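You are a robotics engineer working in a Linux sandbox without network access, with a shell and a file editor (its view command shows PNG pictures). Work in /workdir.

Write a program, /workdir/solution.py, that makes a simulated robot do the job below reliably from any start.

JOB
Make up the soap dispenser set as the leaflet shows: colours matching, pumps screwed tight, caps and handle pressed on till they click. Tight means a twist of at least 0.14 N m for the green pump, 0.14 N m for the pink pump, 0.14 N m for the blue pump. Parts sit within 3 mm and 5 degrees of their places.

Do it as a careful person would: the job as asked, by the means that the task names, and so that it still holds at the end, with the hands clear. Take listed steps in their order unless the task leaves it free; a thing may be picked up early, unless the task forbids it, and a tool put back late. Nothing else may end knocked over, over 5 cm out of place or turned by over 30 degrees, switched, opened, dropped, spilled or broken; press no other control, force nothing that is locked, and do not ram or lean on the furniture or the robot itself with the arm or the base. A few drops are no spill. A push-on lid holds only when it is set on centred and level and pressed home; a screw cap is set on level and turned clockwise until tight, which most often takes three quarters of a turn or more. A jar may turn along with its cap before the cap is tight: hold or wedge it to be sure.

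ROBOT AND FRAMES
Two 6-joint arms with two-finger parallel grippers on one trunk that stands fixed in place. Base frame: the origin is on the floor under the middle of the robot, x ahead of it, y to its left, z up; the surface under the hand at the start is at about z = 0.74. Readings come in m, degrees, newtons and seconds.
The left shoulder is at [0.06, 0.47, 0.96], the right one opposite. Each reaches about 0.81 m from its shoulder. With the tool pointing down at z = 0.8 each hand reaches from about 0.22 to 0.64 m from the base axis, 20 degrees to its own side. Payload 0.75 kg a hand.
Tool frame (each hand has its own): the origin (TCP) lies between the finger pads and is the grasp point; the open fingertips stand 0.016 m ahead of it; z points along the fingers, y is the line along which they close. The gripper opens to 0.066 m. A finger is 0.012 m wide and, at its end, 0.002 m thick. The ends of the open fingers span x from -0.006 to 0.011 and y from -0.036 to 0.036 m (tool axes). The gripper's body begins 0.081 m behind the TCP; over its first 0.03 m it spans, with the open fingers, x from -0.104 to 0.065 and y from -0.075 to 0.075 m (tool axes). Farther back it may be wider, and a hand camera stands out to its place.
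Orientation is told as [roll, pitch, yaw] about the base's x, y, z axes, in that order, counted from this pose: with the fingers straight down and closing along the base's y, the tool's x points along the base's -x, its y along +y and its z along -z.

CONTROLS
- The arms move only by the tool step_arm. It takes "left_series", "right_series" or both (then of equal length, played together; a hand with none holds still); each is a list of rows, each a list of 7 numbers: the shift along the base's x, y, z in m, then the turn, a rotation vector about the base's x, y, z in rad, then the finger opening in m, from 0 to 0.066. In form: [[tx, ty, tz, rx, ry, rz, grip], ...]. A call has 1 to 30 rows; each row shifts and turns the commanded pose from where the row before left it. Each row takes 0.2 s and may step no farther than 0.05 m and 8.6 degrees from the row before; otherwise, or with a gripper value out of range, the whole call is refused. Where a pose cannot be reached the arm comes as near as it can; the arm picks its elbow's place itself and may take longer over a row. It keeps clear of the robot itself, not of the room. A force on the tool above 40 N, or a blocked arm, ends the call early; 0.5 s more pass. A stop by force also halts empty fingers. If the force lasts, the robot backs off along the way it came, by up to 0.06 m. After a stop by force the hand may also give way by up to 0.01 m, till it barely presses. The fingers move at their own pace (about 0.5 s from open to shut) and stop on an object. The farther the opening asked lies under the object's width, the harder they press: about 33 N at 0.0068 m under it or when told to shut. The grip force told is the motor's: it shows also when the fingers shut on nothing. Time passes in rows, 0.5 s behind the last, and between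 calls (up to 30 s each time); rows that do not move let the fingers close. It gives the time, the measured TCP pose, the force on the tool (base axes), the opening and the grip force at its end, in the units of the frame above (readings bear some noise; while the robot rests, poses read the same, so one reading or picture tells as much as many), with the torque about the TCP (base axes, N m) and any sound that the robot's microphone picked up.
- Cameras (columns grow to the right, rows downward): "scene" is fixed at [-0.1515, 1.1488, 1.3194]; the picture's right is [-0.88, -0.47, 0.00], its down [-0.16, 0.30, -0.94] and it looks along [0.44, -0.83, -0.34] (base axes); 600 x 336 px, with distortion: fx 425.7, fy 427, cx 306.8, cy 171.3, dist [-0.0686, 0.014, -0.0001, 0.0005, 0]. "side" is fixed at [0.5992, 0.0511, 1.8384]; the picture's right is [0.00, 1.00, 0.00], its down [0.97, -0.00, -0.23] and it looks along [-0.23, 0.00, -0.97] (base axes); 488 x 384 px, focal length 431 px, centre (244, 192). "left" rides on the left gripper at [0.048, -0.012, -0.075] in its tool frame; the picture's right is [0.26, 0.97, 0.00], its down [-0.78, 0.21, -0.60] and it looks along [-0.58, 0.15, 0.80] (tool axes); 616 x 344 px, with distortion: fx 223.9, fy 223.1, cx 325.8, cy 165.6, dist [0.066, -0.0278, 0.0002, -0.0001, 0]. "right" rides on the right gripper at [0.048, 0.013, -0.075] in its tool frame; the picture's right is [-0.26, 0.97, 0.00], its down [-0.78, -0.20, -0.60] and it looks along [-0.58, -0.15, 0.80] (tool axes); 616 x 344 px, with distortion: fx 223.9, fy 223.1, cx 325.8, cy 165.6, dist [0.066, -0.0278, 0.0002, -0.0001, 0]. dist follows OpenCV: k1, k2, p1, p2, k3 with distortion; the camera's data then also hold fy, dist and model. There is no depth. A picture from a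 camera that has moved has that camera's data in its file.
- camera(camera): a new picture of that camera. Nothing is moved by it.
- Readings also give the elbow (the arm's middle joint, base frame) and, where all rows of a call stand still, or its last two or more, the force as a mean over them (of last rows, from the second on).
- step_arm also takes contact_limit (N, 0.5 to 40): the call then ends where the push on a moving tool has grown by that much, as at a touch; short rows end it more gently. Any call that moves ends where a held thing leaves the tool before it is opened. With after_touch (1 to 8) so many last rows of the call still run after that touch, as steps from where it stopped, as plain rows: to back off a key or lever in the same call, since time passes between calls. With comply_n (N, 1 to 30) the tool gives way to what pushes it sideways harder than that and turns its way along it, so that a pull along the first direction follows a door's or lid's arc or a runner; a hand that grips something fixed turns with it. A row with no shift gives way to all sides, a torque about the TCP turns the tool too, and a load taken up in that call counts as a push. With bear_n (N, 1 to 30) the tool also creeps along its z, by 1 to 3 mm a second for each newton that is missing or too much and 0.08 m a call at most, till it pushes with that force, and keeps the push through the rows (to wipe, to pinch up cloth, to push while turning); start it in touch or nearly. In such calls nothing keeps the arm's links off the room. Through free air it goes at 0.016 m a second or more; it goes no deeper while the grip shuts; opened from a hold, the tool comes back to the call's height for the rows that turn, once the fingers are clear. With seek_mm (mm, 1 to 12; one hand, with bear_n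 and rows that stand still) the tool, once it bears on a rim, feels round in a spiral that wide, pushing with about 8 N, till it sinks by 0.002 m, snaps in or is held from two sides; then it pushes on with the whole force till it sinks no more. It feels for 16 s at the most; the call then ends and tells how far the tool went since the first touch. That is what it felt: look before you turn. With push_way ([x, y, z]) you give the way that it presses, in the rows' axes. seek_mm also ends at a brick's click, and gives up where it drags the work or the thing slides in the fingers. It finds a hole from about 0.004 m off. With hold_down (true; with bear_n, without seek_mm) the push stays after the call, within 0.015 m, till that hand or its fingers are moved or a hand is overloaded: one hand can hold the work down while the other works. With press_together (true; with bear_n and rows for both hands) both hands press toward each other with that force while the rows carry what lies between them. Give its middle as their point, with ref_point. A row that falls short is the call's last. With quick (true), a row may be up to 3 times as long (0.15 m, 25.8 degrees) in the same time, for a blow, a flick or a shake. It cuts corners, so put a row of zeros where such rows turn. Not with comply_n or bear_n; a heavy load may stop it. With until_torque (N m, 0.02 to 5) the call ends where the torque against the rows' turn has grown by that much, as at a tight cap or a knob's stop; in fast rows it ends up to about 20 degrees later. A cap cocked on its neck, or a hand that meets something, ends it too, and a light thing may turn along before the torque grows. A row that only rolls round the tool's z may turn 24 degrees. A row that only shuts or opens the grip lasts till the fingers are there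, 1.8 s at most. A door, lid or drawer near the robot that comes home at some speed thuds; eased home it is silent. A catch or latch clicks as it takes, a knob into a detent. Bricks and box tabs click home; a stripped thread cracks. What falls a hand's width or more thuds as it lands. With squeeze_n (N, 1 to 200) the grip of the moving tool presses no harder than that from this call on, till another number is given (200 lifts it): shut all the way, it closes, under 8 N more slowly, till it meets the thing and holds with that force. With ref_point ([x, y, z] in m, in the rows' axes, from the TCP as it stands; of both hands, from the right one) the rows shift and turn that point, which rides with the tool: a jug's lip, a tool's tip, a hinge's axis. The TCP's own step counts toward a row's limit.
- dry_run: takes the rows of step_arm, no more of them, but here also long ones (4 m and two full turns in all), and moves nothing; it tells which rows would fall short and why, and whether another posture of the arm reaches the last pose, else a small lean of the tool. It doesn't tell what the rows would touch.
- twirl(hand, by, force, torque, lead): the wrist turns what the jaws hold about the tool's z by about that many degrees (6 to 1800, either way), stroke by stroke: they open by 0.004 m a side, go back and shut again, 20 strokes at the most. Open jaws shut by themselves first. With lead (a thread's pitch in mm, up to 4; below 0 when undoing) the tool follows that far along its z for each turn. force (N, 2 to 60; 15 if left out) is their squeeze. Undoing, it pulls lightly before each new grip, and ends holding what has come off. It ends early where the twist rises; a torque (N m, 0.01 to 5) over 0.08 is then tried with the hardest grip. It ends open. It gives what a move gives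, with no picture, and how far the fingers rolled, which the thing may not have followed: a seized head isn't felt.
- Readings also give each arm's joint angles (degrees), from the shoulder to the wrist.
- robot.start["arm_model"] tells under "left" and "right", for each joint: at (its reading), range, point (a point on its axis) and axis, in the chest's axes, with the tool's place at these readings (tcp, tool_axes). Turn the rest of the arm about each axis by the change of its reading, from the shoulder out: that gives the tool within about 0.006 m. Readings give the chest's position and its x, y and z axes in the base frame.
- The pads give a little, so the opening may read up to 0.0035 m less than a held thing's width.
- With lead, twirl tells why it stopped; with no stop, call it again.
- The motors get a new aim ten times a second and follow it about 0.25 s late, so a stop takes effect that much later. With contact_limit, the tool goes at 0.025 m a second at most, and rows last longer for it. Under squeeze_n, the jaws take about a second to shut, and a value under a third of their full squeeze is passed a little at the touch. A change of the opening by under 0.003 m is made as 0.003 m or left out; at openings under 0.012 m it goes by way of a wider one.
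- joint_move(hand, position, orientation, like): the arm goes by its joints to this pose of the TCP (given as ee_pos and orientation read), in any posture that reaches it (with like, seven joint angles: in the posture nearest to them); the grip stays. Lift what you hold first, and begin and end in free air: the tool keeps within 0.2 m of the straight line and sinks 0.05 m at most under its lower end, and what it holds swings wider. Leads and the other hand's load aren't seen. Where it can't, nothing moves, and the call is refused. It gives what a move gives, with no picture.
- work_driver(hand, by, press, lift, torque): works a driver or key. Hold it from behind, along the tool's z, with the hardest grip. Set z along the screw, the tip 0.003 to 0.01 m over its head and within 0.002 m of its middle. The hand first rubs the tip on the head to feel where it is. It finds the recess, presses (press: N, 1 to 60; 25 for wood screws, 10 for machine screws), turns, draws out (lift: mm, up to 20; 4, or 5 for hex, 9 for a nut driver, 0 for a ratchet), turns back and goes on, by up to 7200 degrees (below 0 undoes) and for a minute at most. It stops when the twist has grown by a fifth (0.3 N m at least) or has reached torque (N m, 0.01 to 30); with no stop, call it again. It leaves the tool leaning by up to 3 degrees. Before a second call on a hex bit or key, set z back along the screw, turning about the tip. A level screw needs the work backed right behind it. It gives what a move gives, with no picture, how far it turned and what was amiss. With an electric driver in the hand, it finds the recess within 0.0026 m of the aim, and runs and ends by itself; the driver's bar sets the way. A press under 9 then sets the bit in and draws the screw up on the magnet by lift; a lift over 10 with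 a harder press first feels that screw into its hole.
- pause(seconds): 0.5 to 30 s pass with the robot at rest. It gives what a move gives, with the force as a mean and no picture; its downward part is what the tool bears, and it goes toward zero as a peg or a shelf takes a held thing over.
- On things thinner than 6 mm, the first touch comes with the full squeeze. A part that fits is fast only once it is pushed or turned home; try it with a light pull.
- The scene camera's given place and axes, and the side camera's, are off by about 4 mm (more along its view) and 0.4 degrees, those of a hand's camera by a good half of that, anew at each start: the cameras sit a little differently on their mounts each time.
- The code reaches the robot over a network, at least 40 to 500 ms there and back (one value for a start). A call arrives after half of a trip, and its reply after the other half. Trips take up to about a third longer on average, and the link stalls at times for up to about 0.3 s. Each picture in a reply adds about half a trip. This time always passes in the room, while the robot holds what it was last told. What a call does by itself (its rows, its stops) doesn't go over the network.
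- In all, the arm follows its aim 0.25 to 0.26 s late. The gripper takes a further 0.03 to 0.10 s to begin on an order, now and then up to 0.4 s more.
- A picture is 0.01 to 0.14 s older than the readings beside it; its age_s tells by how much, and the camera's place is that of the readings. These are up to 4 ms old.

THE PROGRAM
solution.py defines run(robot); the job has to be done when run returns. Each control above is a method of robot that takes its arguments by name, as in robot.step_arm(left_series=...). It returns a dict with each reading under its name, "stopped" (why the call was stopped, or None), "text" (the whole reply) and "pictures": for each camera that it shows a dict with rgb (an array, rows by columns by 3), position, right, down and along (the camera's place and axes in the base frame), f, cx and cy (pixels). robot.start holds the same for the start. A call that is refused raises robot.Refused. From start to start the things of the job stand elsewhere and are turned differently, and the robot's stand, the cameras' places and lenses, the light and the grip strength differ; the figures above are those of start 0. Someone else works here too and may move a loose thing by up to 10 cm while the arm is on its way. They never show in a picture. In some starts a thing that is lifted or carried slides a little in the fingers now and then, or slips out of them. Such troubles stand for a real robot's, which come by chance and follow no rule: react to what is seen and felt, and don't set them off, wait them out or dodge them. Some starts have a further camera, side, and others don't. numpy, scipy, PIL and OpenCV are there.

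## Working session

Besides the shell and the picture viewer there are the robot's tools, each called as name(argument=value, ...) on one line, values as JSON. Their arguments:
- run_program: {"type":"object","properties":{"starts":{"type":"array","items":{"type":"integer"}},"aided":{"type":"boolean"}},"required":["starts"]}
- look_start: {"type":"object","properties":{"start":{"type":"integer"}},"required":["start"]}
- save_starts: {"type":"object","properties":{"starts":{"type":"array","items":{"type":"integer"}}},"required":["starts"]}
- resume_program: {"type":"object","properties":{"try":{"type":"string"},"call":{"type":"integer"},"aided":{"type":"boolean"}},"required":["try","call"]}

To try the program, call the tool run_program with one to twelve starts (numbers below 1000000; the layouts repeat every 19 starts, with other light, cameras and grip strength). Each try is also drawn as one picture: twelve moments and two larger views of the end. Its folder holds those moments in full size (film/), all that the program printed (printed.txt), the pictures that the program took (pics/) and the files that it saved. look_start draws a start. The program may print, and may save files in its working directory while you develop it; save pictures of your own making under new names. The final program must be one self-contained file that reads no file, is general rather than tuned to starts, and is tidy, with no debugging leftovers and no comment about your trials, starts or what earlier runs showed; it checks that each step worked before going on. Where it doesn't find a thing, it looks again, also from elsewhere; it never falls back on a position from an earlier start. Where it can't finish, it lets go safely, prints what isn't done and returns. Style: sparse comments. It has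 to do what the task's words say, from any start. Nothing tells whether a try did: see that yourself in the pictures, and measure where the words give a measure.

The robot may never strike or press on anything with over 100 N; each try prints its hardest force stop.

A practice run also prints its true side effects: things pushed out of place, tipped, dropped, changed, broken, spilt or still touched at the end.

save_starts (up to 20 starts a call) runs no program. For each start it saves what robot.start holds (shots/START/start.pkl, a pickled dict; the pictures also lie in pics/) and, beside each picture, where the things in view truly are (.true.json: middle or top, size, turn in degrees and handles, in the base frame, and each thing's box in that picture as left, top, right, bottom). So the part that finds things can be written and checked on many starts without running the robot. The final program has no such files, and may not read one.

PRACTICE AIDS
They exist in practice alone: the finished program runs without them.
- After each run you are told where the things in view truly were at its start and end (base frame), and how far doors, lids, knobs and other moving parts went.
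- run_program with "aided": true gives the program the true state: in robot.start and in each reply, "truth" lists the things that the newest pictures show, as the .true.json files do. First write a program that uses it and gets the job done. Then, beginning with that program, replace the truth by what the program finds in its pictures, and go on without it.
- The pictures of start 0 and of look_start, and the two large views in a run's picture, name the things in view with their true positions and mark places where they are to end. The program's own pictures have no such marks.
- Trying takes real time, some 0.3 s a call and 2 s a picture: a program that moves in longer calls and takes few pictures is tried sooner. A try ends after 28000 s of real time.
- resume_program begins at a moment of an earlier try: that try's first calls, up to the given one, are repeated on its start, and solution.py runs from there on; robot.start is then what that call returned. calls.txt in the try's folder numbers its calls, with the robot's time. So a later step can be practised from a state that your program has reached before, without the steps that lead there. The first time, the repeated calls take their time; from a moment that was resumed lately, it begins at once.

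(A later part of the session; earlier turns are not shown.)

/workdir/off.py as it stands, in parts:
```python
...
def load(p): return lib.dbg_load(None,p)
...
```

```bash
cd /workdir && cat dev/p9_job.py
```

```text
# ---------------------------------------------------------------- finding

HEADINGS = np.arange(24) * 15 * DEG
# Survey views: the point looked at (y toward the hand's own side), heading and tilt.
SURVEYS = [[(0.44, 0.06, -30, 0), (0.64, 0.22, -5, 6), (0.4, 0.33, 0, 0)],
           [(0.32, 0.1, -50, -5), (0.5, 0.36, 60, 0), (0.52, 0.5, 0, 0)]]


def well_seen(seen, thing):
    due, met = seen[thing]
    return met >= max((0.3 if thing.kind == "ticket" else 0.45) * due, 8)


class Finder(Mover):
    """Takes the hands' cameras to where they are needed."""

    def __init__(self, world):
        super().__init__(world)
        self.missing, self.shots = {}, []

    def visit(self, hand, T):
        """Travel, after sending the other hand home if it is in the way."""
        q = hand.solve(T)
        if q is not None and (self.clearance(hand, [q], [])[0] < 0.04 or self.route(hand, q) is None):
            self.park(self.other(hand))
        self.travel(hand, T)

    def survey(self):
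        world, shots = self.world, []
        fresh = world.belief.x.copy(), world.belief.P.copy()
        for hand in world.hands:
            self.park(hand)
        for views in SURVEYS:
            for hand in world.hands:
                for x, y, yaw, tilt in views:
                    target = np.array([x, hand.sign * y, 0.75])
                    self.travel(hand, self.gaze(hand, target, 0.44, hand.sign * yaw * DEG, tilt * DEG))
                    shots.append(world.shoot(hand))
            if world.take_stock(shots):
                break
            for thing in world.things:
                thing.forget()
            world.belief.x, world.belief.P = fresh
        else:
            raise Trouble("the board with the carrier was not found")
        for thing in (*world.bottles.values(), *world.caps.values()):
            self.scout(thing, shots)

    def look(self, *hands):
        """Take pictures, update the belief and note the loose parts that are not where they were."""
        self.shots = [self.world.shoot(hand) for hand in hands]
        seen = self.world.fit(self.shots)
        for thing, (due, met) in seen.items():
            if thing.kind in ("bottle", "cap") and thing.parent is self.world.board and due > 24 and met < due / 4:
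                dbg('MISSING', thing.name)  # DBG
                self.missing[thing] = thing.place()[:3, 3]
        return seen

    def find_missing(self):
        for thing, near in list(self.missing.items()):
            self.scout(thing, self.shots, near)
            dbg_truth(self.world, thing)  # DBG
            del self.missing[thing]

    def visible(self, view, camera, points, placed):
        eye = camera[:3, 3]
        _, depth = cast(placed, eye, unit(points - eye))
        in_view = sample(cv2.erode(view.clear, np.ones((17, 17))), view.project(camera, points))
        return (depth > norm(points - eye) - 5 * MM) * in_view

    def scout(self, thing, shots, near=None):
        """Look for a part, each time from where most of the unseen ground shows."""
        world = self.world
        grid = np.mgrid[-0.13:0.3:0.03, -0.6:0.6:0.03, 0.02:0.03].reshape(3, -1).T
        odds = np.where(np.abs(grid - (0.075, 0, 0)) < (0.18, 0.45, 1), 1, 0.2).min(1)
        spots = apply(world.board.place(), grid)
        if near is not None:
            odds = 0.01 * odds + np.exp(-(norm((spots - near)[:, :2]) / 0.12) ** 2)
        for _ in range(10):
            if shots and (world.locate(thing, shots) or len(shots) > 2 and world.locate(thing, shots[-2:])):
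                return
            thing.forget()
            placed, options = world.placed(), []
            unseen = odds * 0.15 ** sum(self.visible(shot.view, shot.camera, spots, placed) for shot in shots)
            for spot in self.random.choice(spots, 150, p=unseen / unseen.sum()):
                hand = world.hands[int(spot[1] < self.random.normal(0, 0.08))]
                T = self.gaze(hand, spot, *self.random.uniform((0.3, -2, -0.4), (0.45, 2, 0.6)))
                if T[2, 3] > 0.99 and not self.held(hand) and hand.solve(T, 4 * DEG) is not None:
                    options.append((unseen @ self.visible(hand.open_view, T @ hand.mount, spots, placed), hand, T))
            for _, hand, T in sorted(options, key=lambda option: -option[0])[:6]:
                try:
                    hand.opening = OPEN
                    self.visit(hand, T)
                except Trouble:
                    continue
                shots.append(world.shoot(hand))
                world.fit(shots[-1:])
                break
        raise Trouble(f"the {thing.name} was not found")

    def watch(self, hand, targets):
        """Bring a free hand's camera to where it sees the targets from the side; tells whether it got there."""
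        other, obstacles, options = self.other(hand), self.obstacles(hand), []
        gap = other.width / 2 / MM
        fingers = [Box("none", (-12, 14), (s * gap, s * (gap + 14)), (-76, 14)) for s in (1, -1)]
        placed = self.world.placed() + [(None, box, other.place() @ box.place) for box in fingers]
        middle = targets.mean(0)
        views = itertools.product((0.2, 0.25, 0.31, 0.38), HEADINGS, (25 * DEG, 42 * DEG))
        for T in [hand.place()] + [self.gaze(hand, middle, *view) for view in views]:
            q, camera = hand.solve(T, 3 * DEG), T @ hand.mount
            if q is not None and self.clearance(hand, [q], obstacles, OPEN)[0] > 0.035:
                share = self.visible(hand.open_view, camera, targets, placed).mean()
                way, sight = self.length(q, hand.q), camera[:3, 3] - middle
                options.append((norm(sight) + 0.1 * unit(sight)[2] - 0.5 * share + 0.05 * way + 0.02 * (way > MM), T))
        hand.opening = OPEN
        for _, T in sorted(options, key=lambda option: option[0])[:4]:
            if self.route(hand, hand.solve(T)):
                self.travel(hand, T)
                return True
        return False


# ---------------------------------------------------------------- picking and carrying

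# Where a part is pinched, how thick it is there, how wide the jaws come, how far it is drawn up
# from where it stands, and from how high over its seat it is let down.
Hold = namedtuple("Hold", "height thick wide lift hover")
HOLDS = {kind: Hold(*np.array(sizes) * MM) for kind, sizes in {
    "bottle": (100.5, 33.6, 56, 40, 33), "pump": (10, 40.6, 60, 88, 96), "cap": (19, 35.6, 54, 40, 38),
    "ticket": (42.5, 3, 22, 25, 8), "handle": (174, 17.6, 44, 40, 33)}.items()}
ROUND = ("bottle", "pump", "cap")
TURNS = [turn(EZ, angle) for angle in HEADINGS]


def grasp(kind, yaw, tilt, aside=0.0):
    """A tool pose in the part's own frame."""
    return pose((0, aside, HOLDS[kind].height), facing(yaw, tilt)) @ pose(-PINCH)


def grasp_families(kind):
    """Pairs of a cost and grasps that differ only by the part's symmetry, the cheapest first."""
    if kind == "ticket":
        return [(tilt + aside / 3, [grasp(kind, -side * 90 * DEG, tilt * DEG, side * aside * MM)])
                for tilt in range(0, 61, 6) for aside in (0, 22, 31) for side in (1, -1)]
    if kind == "handle":
        return [(tilt, [grasp(kind, side * 90 * DEG, tilt * DEG)]) for tilt in range(0, 49, 8) for side in (1, -1)]
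    tilts = (0, 12, 22, 30, -15, 38, 45, 52, -28, 60, -45, 90) + (120, 135, 150, -135) * (kind == "cap")
    return [(max(tilt, -2 * tilt), [grasp(kind, yaw, tilt * DEG) for yaw in HEADINGS]) for tilt in tilts]


def unwound(thing, G):
    """The turn of a round part about its axis that lays the jaws of the grasp G along y."""
    return turn(EZ, np.arctan2(G[0, 1], G[1, 1]) if thing.kind in ROUND else 0)


class Handler(Finder):
    """Chooses grasps, picks parts up, carries them and sets them down."""

    def ease(self, hand, T, rise, obstacles, width, strict=True):
        """How awkward it is to come straight down to T; infinite where it cannot be done."""
        postures = []
        for height in (rise, rise / 3, 0):
            postures.append(hand.solve(raised(T, height), 5 * DEG * strict))
            if postures[-1] is None or np.abs(postures[0] - postures[-1]).max() > 60 * DEG:
                return np.inf
        room = self.clearance(hand, postures, obstacles, width, alone=True).min() / MM
        if room < (0 if strict else -4):
            return np.inf
        bend = min(q[2] for q in postures) / DEG
        wrist = np.abs(postures[-1][[3, 5]]).sum() / DEG
        return 2 * max(0, 10 - room) + 8 * max(0, 3 - room) + 0.6 * max(0, 58 - bend) + 2 * max(0, 36 - bend) + 0.05 * wrist

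    def plan(self, thing, now, goals):
        """The cost, hand and grasp of the easiest way to take a part from now to one of the goals."""
        hold, best = HOLDS[thing.kind], (np.inf, None, None)
        for cost, grasps in grasp_families(thing.kind):
            for hand in self.world.hands if cost < best[0] else []:
                around = self.obstacles(hand, [thing])
                itself = [(solid, now @ solid.place) for solid in thing.solids]
                picks = [cost + self.ease(hand, now @ G, hold.lift, around + itself, hold.wide)
                         + 60 * abs((now @ G)[2, 1]) for G in grasps]
                G = grasps[np.argmin(picks)]
                for goal in goals if min(picks) < best[0] else []:
                    T = goal @ unwound(thing, G) @ G
                    total = min(picks) + self.ease(hand, T, hold.hover + 0.012, around, hold.thick * 1.2)
                    if total < best[0]:
                        best = total, hand, G
        if best[1]: dbg('plan', thing.name, round(best[0]), best[1].side, 'tilt', round(180 - lean(best[2]) / DEG), apply(best[2], PINCH)[1] // MM, best[1].solve(now @ best[2]) // DEG)  # DBG
        return best

    def stands(self, thing):
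        """Places on the board to set a part down; each lists the poses that come to the same."""
        world = self.world
        if thing.kind not in ROUND:
            return [[pose(np.r_[TICKET_STAND if thing is world.ticket else HANDLE_STAND, 0] * MM)]]
        around = [(solid, T) for owner, solid, T in world.placed() if owner is not thing and solid.stuff != "board"]
        if thing.kind == "pump":
            spots = np.array([(RACK_X, y, RACK_TOP) for y in RACK_Y]) * MM
        else:
            spots = np.mgrid[-0.06:0.2:0.015, -0.4:0.4:0.015, 0:1].reshape(3, -1).T
        points = apply(world.board.place(), spots + EZ * 0.025)
        room = np.min([solid.distance(apply(inv(T), points)) for solid, T in around], 0)
        if thing.kind == "pump":
            return [[pose(spot) @ T for T in TURNS] for spot in spots[room > 0.02]]
        chosen, far = [], np.max([norm(points - hand.chain.shoulder) for hand in world.hands], 0)
        for index in np.argsort(far):
            if room[index] > 0.055 and all(norm(spots[index] - spot) > 0.12 for spot in chosen):
                chosen.append(spots[index])
        lying = pose(-EX * thing.skin[:, 2].max() / 2) @ RESTS[thing.kind][1][0]
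        return ([[pose(spot) @ T for T in TURNS] for spot in chosen[:5]]
                + [[pose(spot) @ T @ lying @ roll for roll in TURNS[::12]] for spot in chosen[:4] for T in TURNS[::3]])

    def set_down(self, hand, thing, stand):
        board = self.world.board
        goal = self.carry(hand, thing, board, stand)
        self.align(hand, thing, raised(goal, HOLDS[thing.kind].lift), MM)
        self.line(hand, self.tool_for(hand, thing, raised(goal, -2 * MM)), 4 * MM)
        self.release(hand, thing, board)

    def stage(self, thing, goals):
        """Shift a part to a place from which a hand can take it to one of the goals."""
        board = self.world.board.place()
        for stand in self.stands(thing):
            between_stops = [board @ T for T in stand]
            if self.plan(thing, thing.place(), between_stops)[1] and self.plan(thing, between_stops[0], goals)[1]:
                return self.set_down(self.pick(thing, between_stops), thing, stand)
        raise Trouble(f"no hand can bring the {thing.name} to its place")

    def pick(self, thing, goals):
        """Take a part with a grasp that suits one of the goals, and lift it. Returns the hand."""
        hold = HOLDS[thing.kind]
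        for _ in range(6):
            self.find_missing()
            _, hand, G = self.plan(thing, thing.place(), goals)
            if hand is None:
                self.stage(thing, goals)
                continue
            hand.opening = hold.wide
            self.visit(hand, raised(thing.place() @ G, min(hold.lift, 0.036)))
            thing.loosen(spread((1.5, 1.5, 0), 0), pose(thing.place()[:3, 3]))
            if not well_seen(self.look(hand), thing) and thing.kind in RESTS:
                self.missing[thing] = thing.place()[:3, 3]
            dbg_truth(self.world, thing)  # DBG
            if self.missing:
                continue
            T = thing.place() @ G
            self.settle(hand, raised(T, 0.016), 2.5 * MM, PINCH, 2)
            self.settle(hand, T, MM, PINCH, 6)
            hand.grip(0)
            dbg('gripped', thing.name, hand.width, hand.reading('gripper_force'), between(T, hand.place()) / spread(1, 1))  # DBG
            if not max(hold.thick - 5.5 * MM, 0.7 * MM) < hand.width < hold.thick + 2 * MM:
                hand.grip(hold.wide)
                self.withdraw(hand, 0.04)
                continue
            thing.attach(hand)
            thing.local[1, 3] -= apply(thing.local @ G, PINCH)[1]
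            thing.loosen(spread(0.6, 1), hand.place() @ pose(PINCH))
            self.line(hand, raised(T, hold.lift))
            self.check_hold(hand)
            return hand
        raise Trouble(f"the {thing.name} could not be gripped")

    def check_hold(self, hand):
        thing = self.held(hand)
        if thing and hand.width < 0.7 * MM:
            self.missing[thing], self.shots = thing.place()[:3, 3], []
            thing.forget()
            raise Trouble(f"the {thing.name} slipped out of the hand")

    def carry(self, hand, thing, parent, poses):
        """Bring the held part over the handiest of these poses on the parent; returns that pose as measured there."""
        hold, G = HOLDS[thing.kind], inv(thing.place()) @ hand.place()
        around, hover = self.obstacles(hand), hold.hover + 0.012
        local = min((T @ unwound(thing, G) for T in poses),
                    key=lambda T: self.ease(hand, parent.place() @ T @ G, hover, around, hold.thick * 1.2, False))
        self.visit(hand, raised(parent.place() @ local @ G, hover))
        foot = thing.skin[thing.skin[:, 2] < 10 * MM]
        self.watch(self.other(hand), np.vstack([apply(T, foot) for T in (thing.place(), raised(thing.place(), -hover / 2))]))
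        self.measure(hand, thing, 2.5, 4)
        return parent.place() @ local

    def measure(self, hand, thing, shift, angle):
        """See how the part sits in the fingers; it may have slid by so many millimetres and degrees."""
        self.check_hold(hand)
        self.stir()
        thing.loosen(spread((shift, 0.2, shift), (angle / 2, angle, angle / 2)), hand.place() @ pose(PINCH))
        seen = self.look(*self.world.hands)
        if not well_seen(seen, thing):
            thing.loosen(spread((6, 0.5, 6), (4, 12, 4)), hand.place() @ pose(PINCH))
            self.world.fit(self.shots, (1, 1, 0.8, 0.6, 0.45, 0.3, 0.2, 0.1, 0))
        dbg_truth(self.world, thing, self.world.carrier)  # DBG

    def stir(self):
        """The carrier stands loose, and the bottles have play in it."""
        carrier = self.world.carrier
        carrier.loosen(spread((2, 2, 0), (0, 0, 0.8)))
        for bottle in self.world.bottles.values():
            if bottle.parent is carrier:
                bottle.put(carrier, bottle.local, spread((0.25, 0.25, 0.1), (0.2, 0.2, 0)))

    def tool_for(self, hand, thing, T):
        """The tool pose that brings the held part to T."""
        return T @ inv(thing.place()) @ hand.place()

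    def align(self, hand, thing, T, tolerance, point=np.zeros(3)):
        self.settle(hand, self.tool_for(hand, thing, T), tolerance, apply(inv(hand.place()) @ thing.place(), point))

    def withdraw(self, hand, rise):
        self.line(hand, self.within_reach(hand, raised(hand.place(), rise)))

    def release(self, hand, thing, parent, rise=0.04):
        hand.relax()
        thing.attach(parent)
        hand.grip(hand.width + 9 * MM)
        self.withdraw(hand, rise)
        thing.loosen(spread(1.5, 2))
```

```bash
cd /workdir && cat dev/p9z_steps.py; cat off.py; cat ed.py; cat lg.sh
```

```text
# ---------------------------------------------------------------- the job

FLOOR, PUMP_SEAT, COLLAR, THREAD = 6 * MM, 92.7 * MM, 16.8 * MM, 5.5 * MM
SLOT_X, SLOT_DEPTH, HOLE_DEPTH = -37.8 * MM, 14 * MM, 28 * MM
BOSS, STROKE = 31.5 * MM, 330 * DEG
LABEL_HALF, AZIMUTHS = 57 * DEG, np.arange(180) * 2 * DEG
# The ticket goes in leaning toward the robot, since the fingers find no room beside the bottles.
SLANTS = [pose(EZ * (SLOT_DEPTH - 3 * MM)) @ turn(EY, -angle * DEG) for angle in (7, 10)]


class Job(Handler):
    """The steps of the leaflet. Each can be begun again after any Trouble."""

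    def __init__(self, world):
        super().__init__(world)
        self.dither, self.clicks = np.zeros(3), 0

    def seat(self, thing):
        """What a part sits on in the finished set, and where."""
        world = self.world
        if thing.kind == "pump":
            return world.bottles[thing.colour], pose(EZ * PUMP_SEAT)
        if thing.kind == "cap":
            return world.pumps[thing.colour], pose(EZ * COLLAR)
        return world.carrier, pose((SLOT_X * (thing is world.ticket), HOLE_Y.get(thing.colour, 0) * MM, FLOOR))

    def bring(self, thing, poses):
        """Get a part over one of these poses, given in its seat's frame. Returns the hand and that pose."""
        parent, seat = self.seat(thing)
        poses = [seat @ T for T in poses]
        goals = [parent.place() @ T for T in poses]
        hand = thing.parent if thing.parent in self.world.hands else self.pick(thing, goals)
        self.clicks = self.world.link.clicks
        return hand, pose(self.dither) @ self.carry(hand, thing, parent, poses)

    def lower(self, hand, thing, T, slack, touching=True):
        """Bring the held part down to T, or back off if it stays higher than the slack."""
        self.line(hand, self.tool_for(hand, thing, T), 2.5 * MM, touching)
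        self.check_hold(hand)
        dbg('lower', thing.name, (thing.place() - T)[:3, 3] / MM, hand.reading('wrist_force'))  # DBG
        if thing.place()[2, 3] - T[2, 3] > slack:
            self.back_off(hand, thing)

    def back_off(self, hand, thing):
        parent, seat = self.seat(thing)
        hand.relax()
        rise = (parent.place() @ seat - thing.place())[2, 3] + max(HOLDS[thing.kind].hover, 0.025)
        self.withdraw(hand, max(rise, 5 * MM))
        raise Trouble(f"the {thing.name} does not go in")

    def confirm(self, thing, *hands):
        """See that a part stands on its seat."""
        parent, seat = self.seat(thing)
        seat = seat @ turn(EZ, heading(inv(parent.place()) @ thing.place()) * (thing.kind == "pump"))
        self.stir()
        thing.put(parent, seat, spread((0.3, 0.3, 3), (1, 1, 0)))
        seen = self.look(*hands)
        height = (thing.place() - parent.place() @ seat)[2, 3]
        dbg('confirm', thing.name, seen[thing], round(height / MM, 1)); dbg_truth(self.world, thing, self.world.carrier)  # DBG
        if not well_seen(seen, thing) or abs(height) > 2.5 * MM:
            return False
        thing.put(parent, seat, spread((0.1, 0.1, 0.3), (0.2, 0.2, 0)))
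        return True

    def insist(self, thing, hand):
        """Confirm a part, from two sides if need be; one that is not home counts as loose again."""
        if self.confirm(thing, hand):
            return
        self.withdraw(hand, 0.03)
        self.watch(self.other(hand), apply(thing.place(), thing.skin))
        if not self.confirm(thing, *self.world.hands):
            thing.attach(self.world.board)
            thing.loosen(spread(5, 8))
            if not well_seen(self.world.fit(self.shots), thing):
                self.missing[thing] = thing.place()[:3, 3]
            raise Trouble(f"the {thing.name} is not in its place")

    def fit_bottle(self, bottle):
        hand, goal = self.bring(bottle, TURNS)
        self.align(hand, bottle, raised(goal, HOLE_DEPTH + 4 * MM), 0.9 * MM)
        self.lower(hand, bottle, raised(goal, HOLE_DEPTH - 12 * MM), 8 * MM, False)
        self.lower(hand, bottle, raised(goal, -2 * MM), 9 * MM)
        self.release(hand, bottle, self.world.board, 0.03)
        self.insist(bottle, hand)

    def fit_pump(self, pump):
        bottle, seat = self.seat(pump)
        if pump.parent is not bottle:
            hand, goal = self.bring(pump, TURNS)
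            self.align(hand, pump, raised(goal, 0.097), 3.5 * MM, EZ * -77 * MM)
            self.align(hand, pump, raised(goal, 0.036), 2.5 * MM)
            local = inv(bottle.place()) @ goal
            self.measure(hand, pump, 1, 2)
            goal = bottle.place() @ local
            self.align(hand, pump, raised(goal, 0.017), 0.8 * MM)
            self.lower(hand, pump, raised(goal, -2 * MM), THREAD + 6 * MM, False)
            self.release(hand, pump, bottle, 0.055)
            pump.put(bottle, raised(seat, THREAD) @ turn(EZ, heading(pump.local)), spread((0.3, 0.3, 1.5), (0.5, 0.5, 0)))
        hand = min(self.world.hands, key=lambda hand: norm(apply(hand.base(), hand.chain.shoulder) - pump.place()[:3, 3]))
        hand.opening = 0.05
        self.visit(hand, self.over_boss(hand, pump, -STROKE / 2, 0.042))
        sweep = [np.r_[hand.q[:5], roll] for roll in HEADINGS]
        if self.clearance(hand, sweep, []).min() < 0.06:
            self.park(self.other(hand))
        self.stir()
        self.look(hand)
        for angle in (STROKE, STROKE, 130 * DEG):
            self.turn_pump(hand, pump, -STROKE / 2, angle, 16)
            tight = angle < STROKE and self.tighten(hand, pump)
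            self.leave_boss(hand)
        if not self.confirm(pump, hand) or not tight:
            self.withdraw(hand, 0.03)
            raise Trouble(f"the {pump.name} is not tight")
        self.face_label(hand, pump)
        hand.opening = 0.05
        self.withdraw(hand, 0.036)

    def over_boss(self, hand, pump, roll, height):
        """Upright, with the fingertips this high over the collar and the last joint at roll."""
        point = pump.place()[:3, 3] + EZ * (COLLAR + 5 * MM + height)
        x, y, _ = point - hand.chain.shoulder
        yaw = np.arctan2(y, x) - roll - hand.belief.x[hand.joint_slots][5]
        return self.within_reach(hand, pose(point, facing(yaw)) @ pose(-PINCH))

    def turn_pump(self, hand, pump, roll, angle, newtons):
        """One stroke. The jaws hold the boss, so that the fingertips can bear on the collar below it."""
        hand.opening = 0.046
        if abs(roll - hand.q[5]) > 5 * DEG:
            hand.spin(roll - hand.q[5], 22 * DEG)
        for height in (1.5 * MM, 3.5 * MM, 0, 5.5 * MM):
            self.settle(hand, self.over_boss(hand, pump, roll, height + 1.5 * MM), 1.1 * MM, PINCH, 6)
            hand.grip(0)
            dbg('boss', hand.width, (apply(hand.place(), PINCH) - pump.place()[:3, 3]) / MM)  # DBG
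            if abs(hand.width - BOSS) < 3.5 * MM:
                break
            self.leave_boss(hand)
        else:
            raise Trouble(f"the {pump.name} could not be gripped")
        if newtons:
            hand.push(newtons)
        hand.spin(angle, 12 * DEG, True, force=-EZ * newtons)
        pump.local = pump.local @ turn(EZ, -angle)
        pump.local[2, 3] = max(PUMP_SEAT, pump.local[2, 3] - THREAD * abs(angle) / (720 * DEG))
        dbg('turned', (apply(hand.place(), PINCH) - pump.place()[:3, 3]) / MM, hand.reading('wrist_force'), dbg_rel(self.world, pump))  # DBG

    def leave_boss(self, hand):
        hand.relax()
        hand.grip(0.046)
        self.withdraw(hand, 0.011)

    def tighten(self, hand, pump):
        """Press the bottle down and cant it in its hole so that it sticks, and turn till the twist stops the hand."""
        carrier, upright, stops = self.world.carrier.place(), hand.q, 0
        homeward = carrier[:3, 1] * (1 if (inv(carrier) @ self.world.board.place())[1, 3] > 0 else -1)
        pivot = pose(apply(pump.parent.place(), EZ * HOLE_DEPTH / 2))
        for side in (homeward, -homeward):
            canted = hand.solve(pivot @ turn(np.cross(EZ, side), 2 * DEG) @ inv(pivot) @ hand.place(), 3 * DEG)
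            if canted is not None and (canted[2] > 45 * DEG or side[1] * hand.sign > 0):
                break
        force = 7 * side - 28 * EZ
        while stops < 2 and hand.q[5] < STROKE / 2 - 25 * DEG:
            hand.push(28)
            hand.follow(np.linspace(hand.goal, np.r_[canted[:5], hand.goal[5]], 4)[1:], True, force=force)
            hand.spin(min(60 * DEG, STROKE / 2 - hand.q[5]), 3 * DEG, True, force=force, rest=0, until_torque=0.25)
            stops += "torque" in str(hand.link.read["stopped"])
            dbg('wedge', hand.link.read["stopped"], hand.q[5] // DEG, dbg_rel(self.world, pump))  # DBG
        pump.local = pump.local @ turn(EZ, upright[5] - hand.q[5])
        hand.follow(np.linspace(hand.q, np.r_[upright[:5], hand.q[5]], 4), True)
        return stops > 0

    def label_votes(self, bottle, shot):
        """For each azimuth: above zero where the label shows, below where the bare bottle does."""
        out = np.c_[np.cos(AZIMUTHS), np.sin(AZIMUTHS), 0 * AZIMUTHS]
        points = apply(bottle.place(), out * 24.7 * MM + np.linspace(50, 70, 5)[:, None, None] * EZ * MM).reshape(-1, 3)
        camera = shot.camera
        toward = out[:, :2] @ unit(apply(inv(bottle.place()), camera[:3, 3])[:2]) > np.cos(38 * DEG)
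        bare = sample(shot.view.masks[bottle.colour], shot.view.project(camera, points))
        votes = (1 - 2 * bare) * self.visible(shot.view, camera, points, self.world.placed())
        return toward * votes.reshape(5, -1).mean(0)

    def face_label(self, hand, pump):
        """Look round the bottle for an edge of its label, and turn the label to the front."""
        bottle, votes = pump.parent, np.zeros(len(AZIMUTHS))
        covers = np.abs(wrap(AZIMUTHS[:, None] - AZIMUTHS)) < LABEL_HALF
        for _ in range(9):
            votes += self.label_votes(bottle, self.shots[0])
            score = covers @ votes
            odds = np.exp(score - score.max())
            middle = np.angle(odds * covers[odds.argmax()] @ np.exp(1j * AZIMUTHS))
            doubt = np.sqrt(odds @ wrap(AZIMUTHS - middle) ** 2 / odds.sum())
            angle = wrap(middle - np.pi)
            dbg('label', round(angle / DEG), round(doubt / DEG), dbg_rel(self.world, pump))  # DBG
            if doubt < 6 * DEG:
                if abs(angle) < 3.5 * DEG:
                    return
                angle += 2 * np.pi * (angle < STROKE - 2 * np.pi)
                self.turn_pump(hand, pump, np.clip(hand.q[5], -STROKE / 2 - min(angle, 0), STROKE / 2 - max(angle, 0)), angle, 0)
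                self.leave_boss(hand)
                votes, middle = 0 * votes, np.pi
            x, y, _ = apply(inv(bottle.place()) @ hand.place(), hand.mount[:3, 3])
            rolls = wrap(hand.q[5] + np.arctan2(y, x) - middle + np.array([1, -1]) * LABEL_HALF)
            hand.spin(min(np.clip(rolls, -STROKE / 2, STROKE / 2) - hand.q[5], key=abs), 22 * DEG)
            self.stir()
            self.look(hand)

    def press(self, hand, forces):
        """Push down ever harder till the part clicks; tells whether it has."""
        for newtons in forces:
            if self.world.link.clicks == self.clicks:
                hand.push(newtons)
                dbg('press', newtons, hand.place()[:3, 3] / MM, hand.reading('wrist_force'), hand.width)  # DBG
        return self.world.link.clicks > self.clicks

    def press_top(self, thing):
        """Press a part that stands in place home with the fingertips."""
        top = apply(thing.place(), EZ * thing.skin[:, 2].max())
        hand = min(self.world.hands, key=lambda hand: norm(hand.chain.shoulder - top))
        T = pose(top + EZ * 5 * MM, facing(heading(self.world.carrier.place()) - hand.sign * 90 * DEG)) @ pose(-PINCH)
        hand.opening = HOLDS[thing.kind].thick / 2
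        self.visit(hand, self.within_reach(hand, raised(T, 0.025)))
        self.settle(hand, self.within_reach(hand, raised(T, 5 * MM)), MM, PINCH)
        self.line(hand, raised(hand.place(), -10 * MM), 2.5 * MM)
        clicked = self.press(hand, (12, 20, 26, 31))
        hand.relax()
        self.withdraw(hand, 0.03)
        hand.grip(OPEN)
        return hand, clicked

    def snap_on(self, hand, thing):
        clicked = self.press(hand, (9, 16, 22, 27))
        self.release(hand, thing, self.world.board)
        if not clicked:
            self.stir()
            self.look(*self.world.hands)
            hand, clicked = self.press_top(thing)
        if not clicked:
            raise Trouble(f"the {thing.name} has not clicked home")
        if not self.confirm(thing, hand):
            thing.put(*self.seat(thing), spread(0.3, 0.3))

    def fit_cap(self, cap):
        pump = self.world.pumps[cap.colour]
        hand, goal = self.bring(cap, TURNS)
        past_nozzle = pose(pump.place()[:3, 0] * -2.3 * MM) @ goal
        self.align(hand, cap, raised(past_nozzle, 0.037), 0.9 * MM)
        self.lower(hand, cap, raised(past_nozzle, 0.024), 7 * MM, False)
        self.lower(hand, cap, raised(goal, 0.012), 7 * MM)
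        self.lower(hand, cap, goal, 7 * MM)
        self.snap_on(hand, cap)

    def fit_ticket(self, ticket):
        carrier = self.world.carrier
        hand, goal = self.bring(ticket, SLANTS)
        self.align(hand, ticket, raised(goal, 6 * MM), 0.6 * MM)
        self.lower(hand, ticket, goal, 7 * MM, False)
        self.lower(hand, ticket, goal @ pose(EZ * -3 * MM), 7 * MM)
        self.measure(hand, ticket, 0.7, 1.5)
        corners = apply(inv(carrier.place() @ self.seat(ticket)[1]) @ ticket.place(), [EY * 0.035, EY * -0.035])
        dbg('corners', corners.ravel() / MM)  # DBG
        if corners[:, 2].max() > SLOT_DEPTH - MM or np.abs(corners[:, 0]).max() > 2.5 * MM:
            self.back_off(hand, ticket)
        ticket.attach(self.world.board)
        hand.grip(7 * MM)
        self.line(hand, pose(goal[:3, 2] * 0.03) @ hand.place())
        self.insist(ticket, self.other(hand))

    def fit_handle(self, handle):
        hand, goal = self.bring(handle, TURNS[::12])
        self.align(hand, handle, raised(goal, HOLE_DEPTH + 4 * MM), 0.7 * MM)
        self.lower(hand, handle, raised(goal, HOLE_DEPTH - 12 * MM), 9 * MM, False)
        self.lower(hand, handle, raised(goal, 2 * MM), 8 * MM)
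        self.snap_on(hand, handle)

    def persist(self, step, thing):
        for attempt in range(7):
            self.dither = self.random.normal(0, 0.3 * MM * max(attempt - 1, 0), 3) * (1, 1, 0)
            try:
                for hand in self.world.hands:
                    self.check_hold(hand)
                return step(thing)
            except Trouble as trouble:
                dbg('TROUBLE', self.world.link.calls, trouble)  # DBG
                last = trouble
        raise last

    def clear_hands(self):
        for hand in self.world.hands:
            thing = self.held(hand)
            for stand in self.stands(thing)[:5] if thing else []:
                try:
                    self.set_down(hand, thing, stand)
                    break
                except Trouble:
                    continue
        for hand in self.world.hands:
            try:
                self.park(hand)
            except Trouble as trouble:
                print(f"Not parked: {trouble}.")


def run(robot):
    world = World(Link(robot))
    job = Job(world)
    steps = ([(job.fit_bottle, bottle) for bottle in world.bottles.values()]
             + [(job.fit_pump, pump) for pump in world.pumps.values()]
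             + [(job.fit_cap, cap) for cap in world.caps.values()]
             + [(job.fit_ticket, world.ticket), (job.fit_handle, world.handle)])
    try:
        job.survey()
        while steps:
            dbg_save(job, steps[0][1].name)  # DBG
            job.persist(*steps[0])
            del steps[0]
        print("The set is made up.")
    except Trouble as trouble:
        print(f"Stopped: {trouble}. Not done: {', '.join(thing.name for _, thing in steps)}.")
    job.clear_hands()
import os; os.environ['DBGLOG']='/tmp/dbg.txt'
from lib import *
import lib
def load(p): return lib.dbg_load(None,p)
def shots(m,run):
    w=m.world; f=open(f'runs/{run}/trace.pkl','rb')
    while 1:
        try: n,name,args,rep=pickle.load(f)
        except EOFError: return
        w.link.read.update(rep); w.link.calls=n
        if name=='camera':
            h=w.hands[args['camera']=='right']; yield Shot(h,rep['pictures'][h.side],w.hands),{t['name']:t for t in rep.get('truth') or []}
def sub(f,a,b,n=1):
    f='/workdir/dev/'+f; s=open(f).read(); assert s.count(a)>=1,(f,a); assert n==0 or s.count(a)==1,(f,a,'multiple'); open(f,'w').write(s.replace(a,b))
#!/bin/bash
# lg.sh [run] : log without noise
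d=${1:-$(ls runs | tail -1)}; grep -v -E "^search" runs/$d/log.txt | sed -E 's/np.float64//g; s/ +/ /g; s/\[ /[/g' | cut -c1-${W:-170}
```

```bash
cd /workdir && ls shots | tr '\n' ' '; python3 -c "
import json
d=json.load(open('shots/8/pics/000_side.true.json'))
for t in d['things']: print({k:v for k,v in t.items() if k!='box'})
"; ls shots/8/pics; python3 -c "
import pickle
s=pickle.load(open('/workdir/shots/8/start.pkl','rb')); print(s.keys())"
```

```text
0 1 10 11 12 13 14 15 16 17 18 19 2 20 21 22 23 24 25 26 27 28 29 3 30 31 32 33 34 35 36 37 4 46 5 6 65 7 8 9 {'name': 'green bottle', 'centre': [0.306, 0.549, 0.765], 'size': [0.05, 0.05, 0.106], 'yaw': -175.0, 'tilt': 90, 'foot_top_z': [0.73, 0.8]}
{'name': 'pink bottle', 'centre': [0.552, 0.141, 0.802], 'size': [0.05, 0.05, 0.106], 'yaw': 50.0, 'tilt': 0, 'foot_top_z': [0.749, 0.855]}
{'name': 'blue bottle', 'centre': [0.395, 0.184, 0.802], 'size': [0.05, 0.05, 0.106], 'yaw': -65.0, 'tilt': 0, 'foot_top_z': [0.749, 0.855]}
{'name': 'price ticket', 'centre': [0.51, 0.05, 0.77], 'size': [0.07, 0.003, 0.042], 'yaw': -90.0, 'tilt': 0, 'foot_top_z': [0.749, 0.791]}
{'name': 'green pump', 'centre': [0.47, -0.17, 0.823], 'size': [0.041, 0.041, 0.127], 'yaw': -90.0, 'tilt': 0, 'foot_top_z': [0.76, 0.887]}
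{'name': 'green cap', 'centre': [0.532, -0.356, 0.767], 'size': [0.036, 0.036, 0.037], 'yaw': -160.0, 'tilt': 0, 'foot_top_z': [0.749, 0.786]}
{'name': 'pink pump', 'centre': [0.47, -0.245, 0.823], 'size': [0.041, 0.041, 0.127], 'yaw': -90.0, 'tilt': 0, 'foot_top_z': [0.76, 0.887]}
{'name': 'pink cap', 'centre': [0.363, -0.145, 0.767], 'size': [0.036, 0.036, 0.037], 'yaw': 33.0, 'tilt': 0, 'foot_top_z': [0.749, 0.786]}
{'name': 'blue pump', 'centre': [0.47, -0.32, 0.823], 'size': [0.041, 0.041, 0.127], 'yaw': -90.0, 'tilt': 0, 'foot_top_z': [0.76, 0.887]}
{'name': 'blue cap', 'centre': [0.42, -0.413, 0.767], 'size': [0.036, 0.036, 0.037], 'yaw': -135.0, 'tilt': 0, 'foot_top_z': [0.749, 0.786]}
{'name': 'carrying handle', 'centre': [0.505, 0.3, 0.843], 'size': [0.204, 0.018, 0.189], 'yaw': -90.0, 'tilt': 0, 'foot_top_z': [0.749, 0.938]}
{'name': 'bottle carrier', 'centre': [0.354, 0.03, 0.766], 'size': [0.216, 0.078, 0.034], 'yaw': -90.0, 'tilt': 0, 'foot_top_z': [0.749, 0.783]}
{'name': 'pump board', 'centre': [0.435, 0.03, 0.788], 'size': [0.9, 0.36, 0.097], 'yaw': -90.0, 'tilt': 0, 'foot_top_z': [0.74, 0.837]}
000_left.json
000_left.png
000_left.true.json
000_right.json
000_right.png
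000_right.true.json
000_scene.json
000_scene.png
000_scene.true.json
000_side.json
000_side.png
000_side.true.json
dict_keys(['stopped', 'text', 'time', 'left_ee_pos', 'left_orientation', 'left_wrist_force', 'left_wrist_torque', 'left_width', 'left_gripper_force', 'left_joint angles', 'left_elbow', 'right_ee_pos', 'right_orientation', 'right_wrist_force', 'right_wrist_torque', 'right_width', 'right_gripper_force', 'right_joint angles', 'right_elbow', 'chest position', 'chest axes', 'pictures', 'arm_model'])
```

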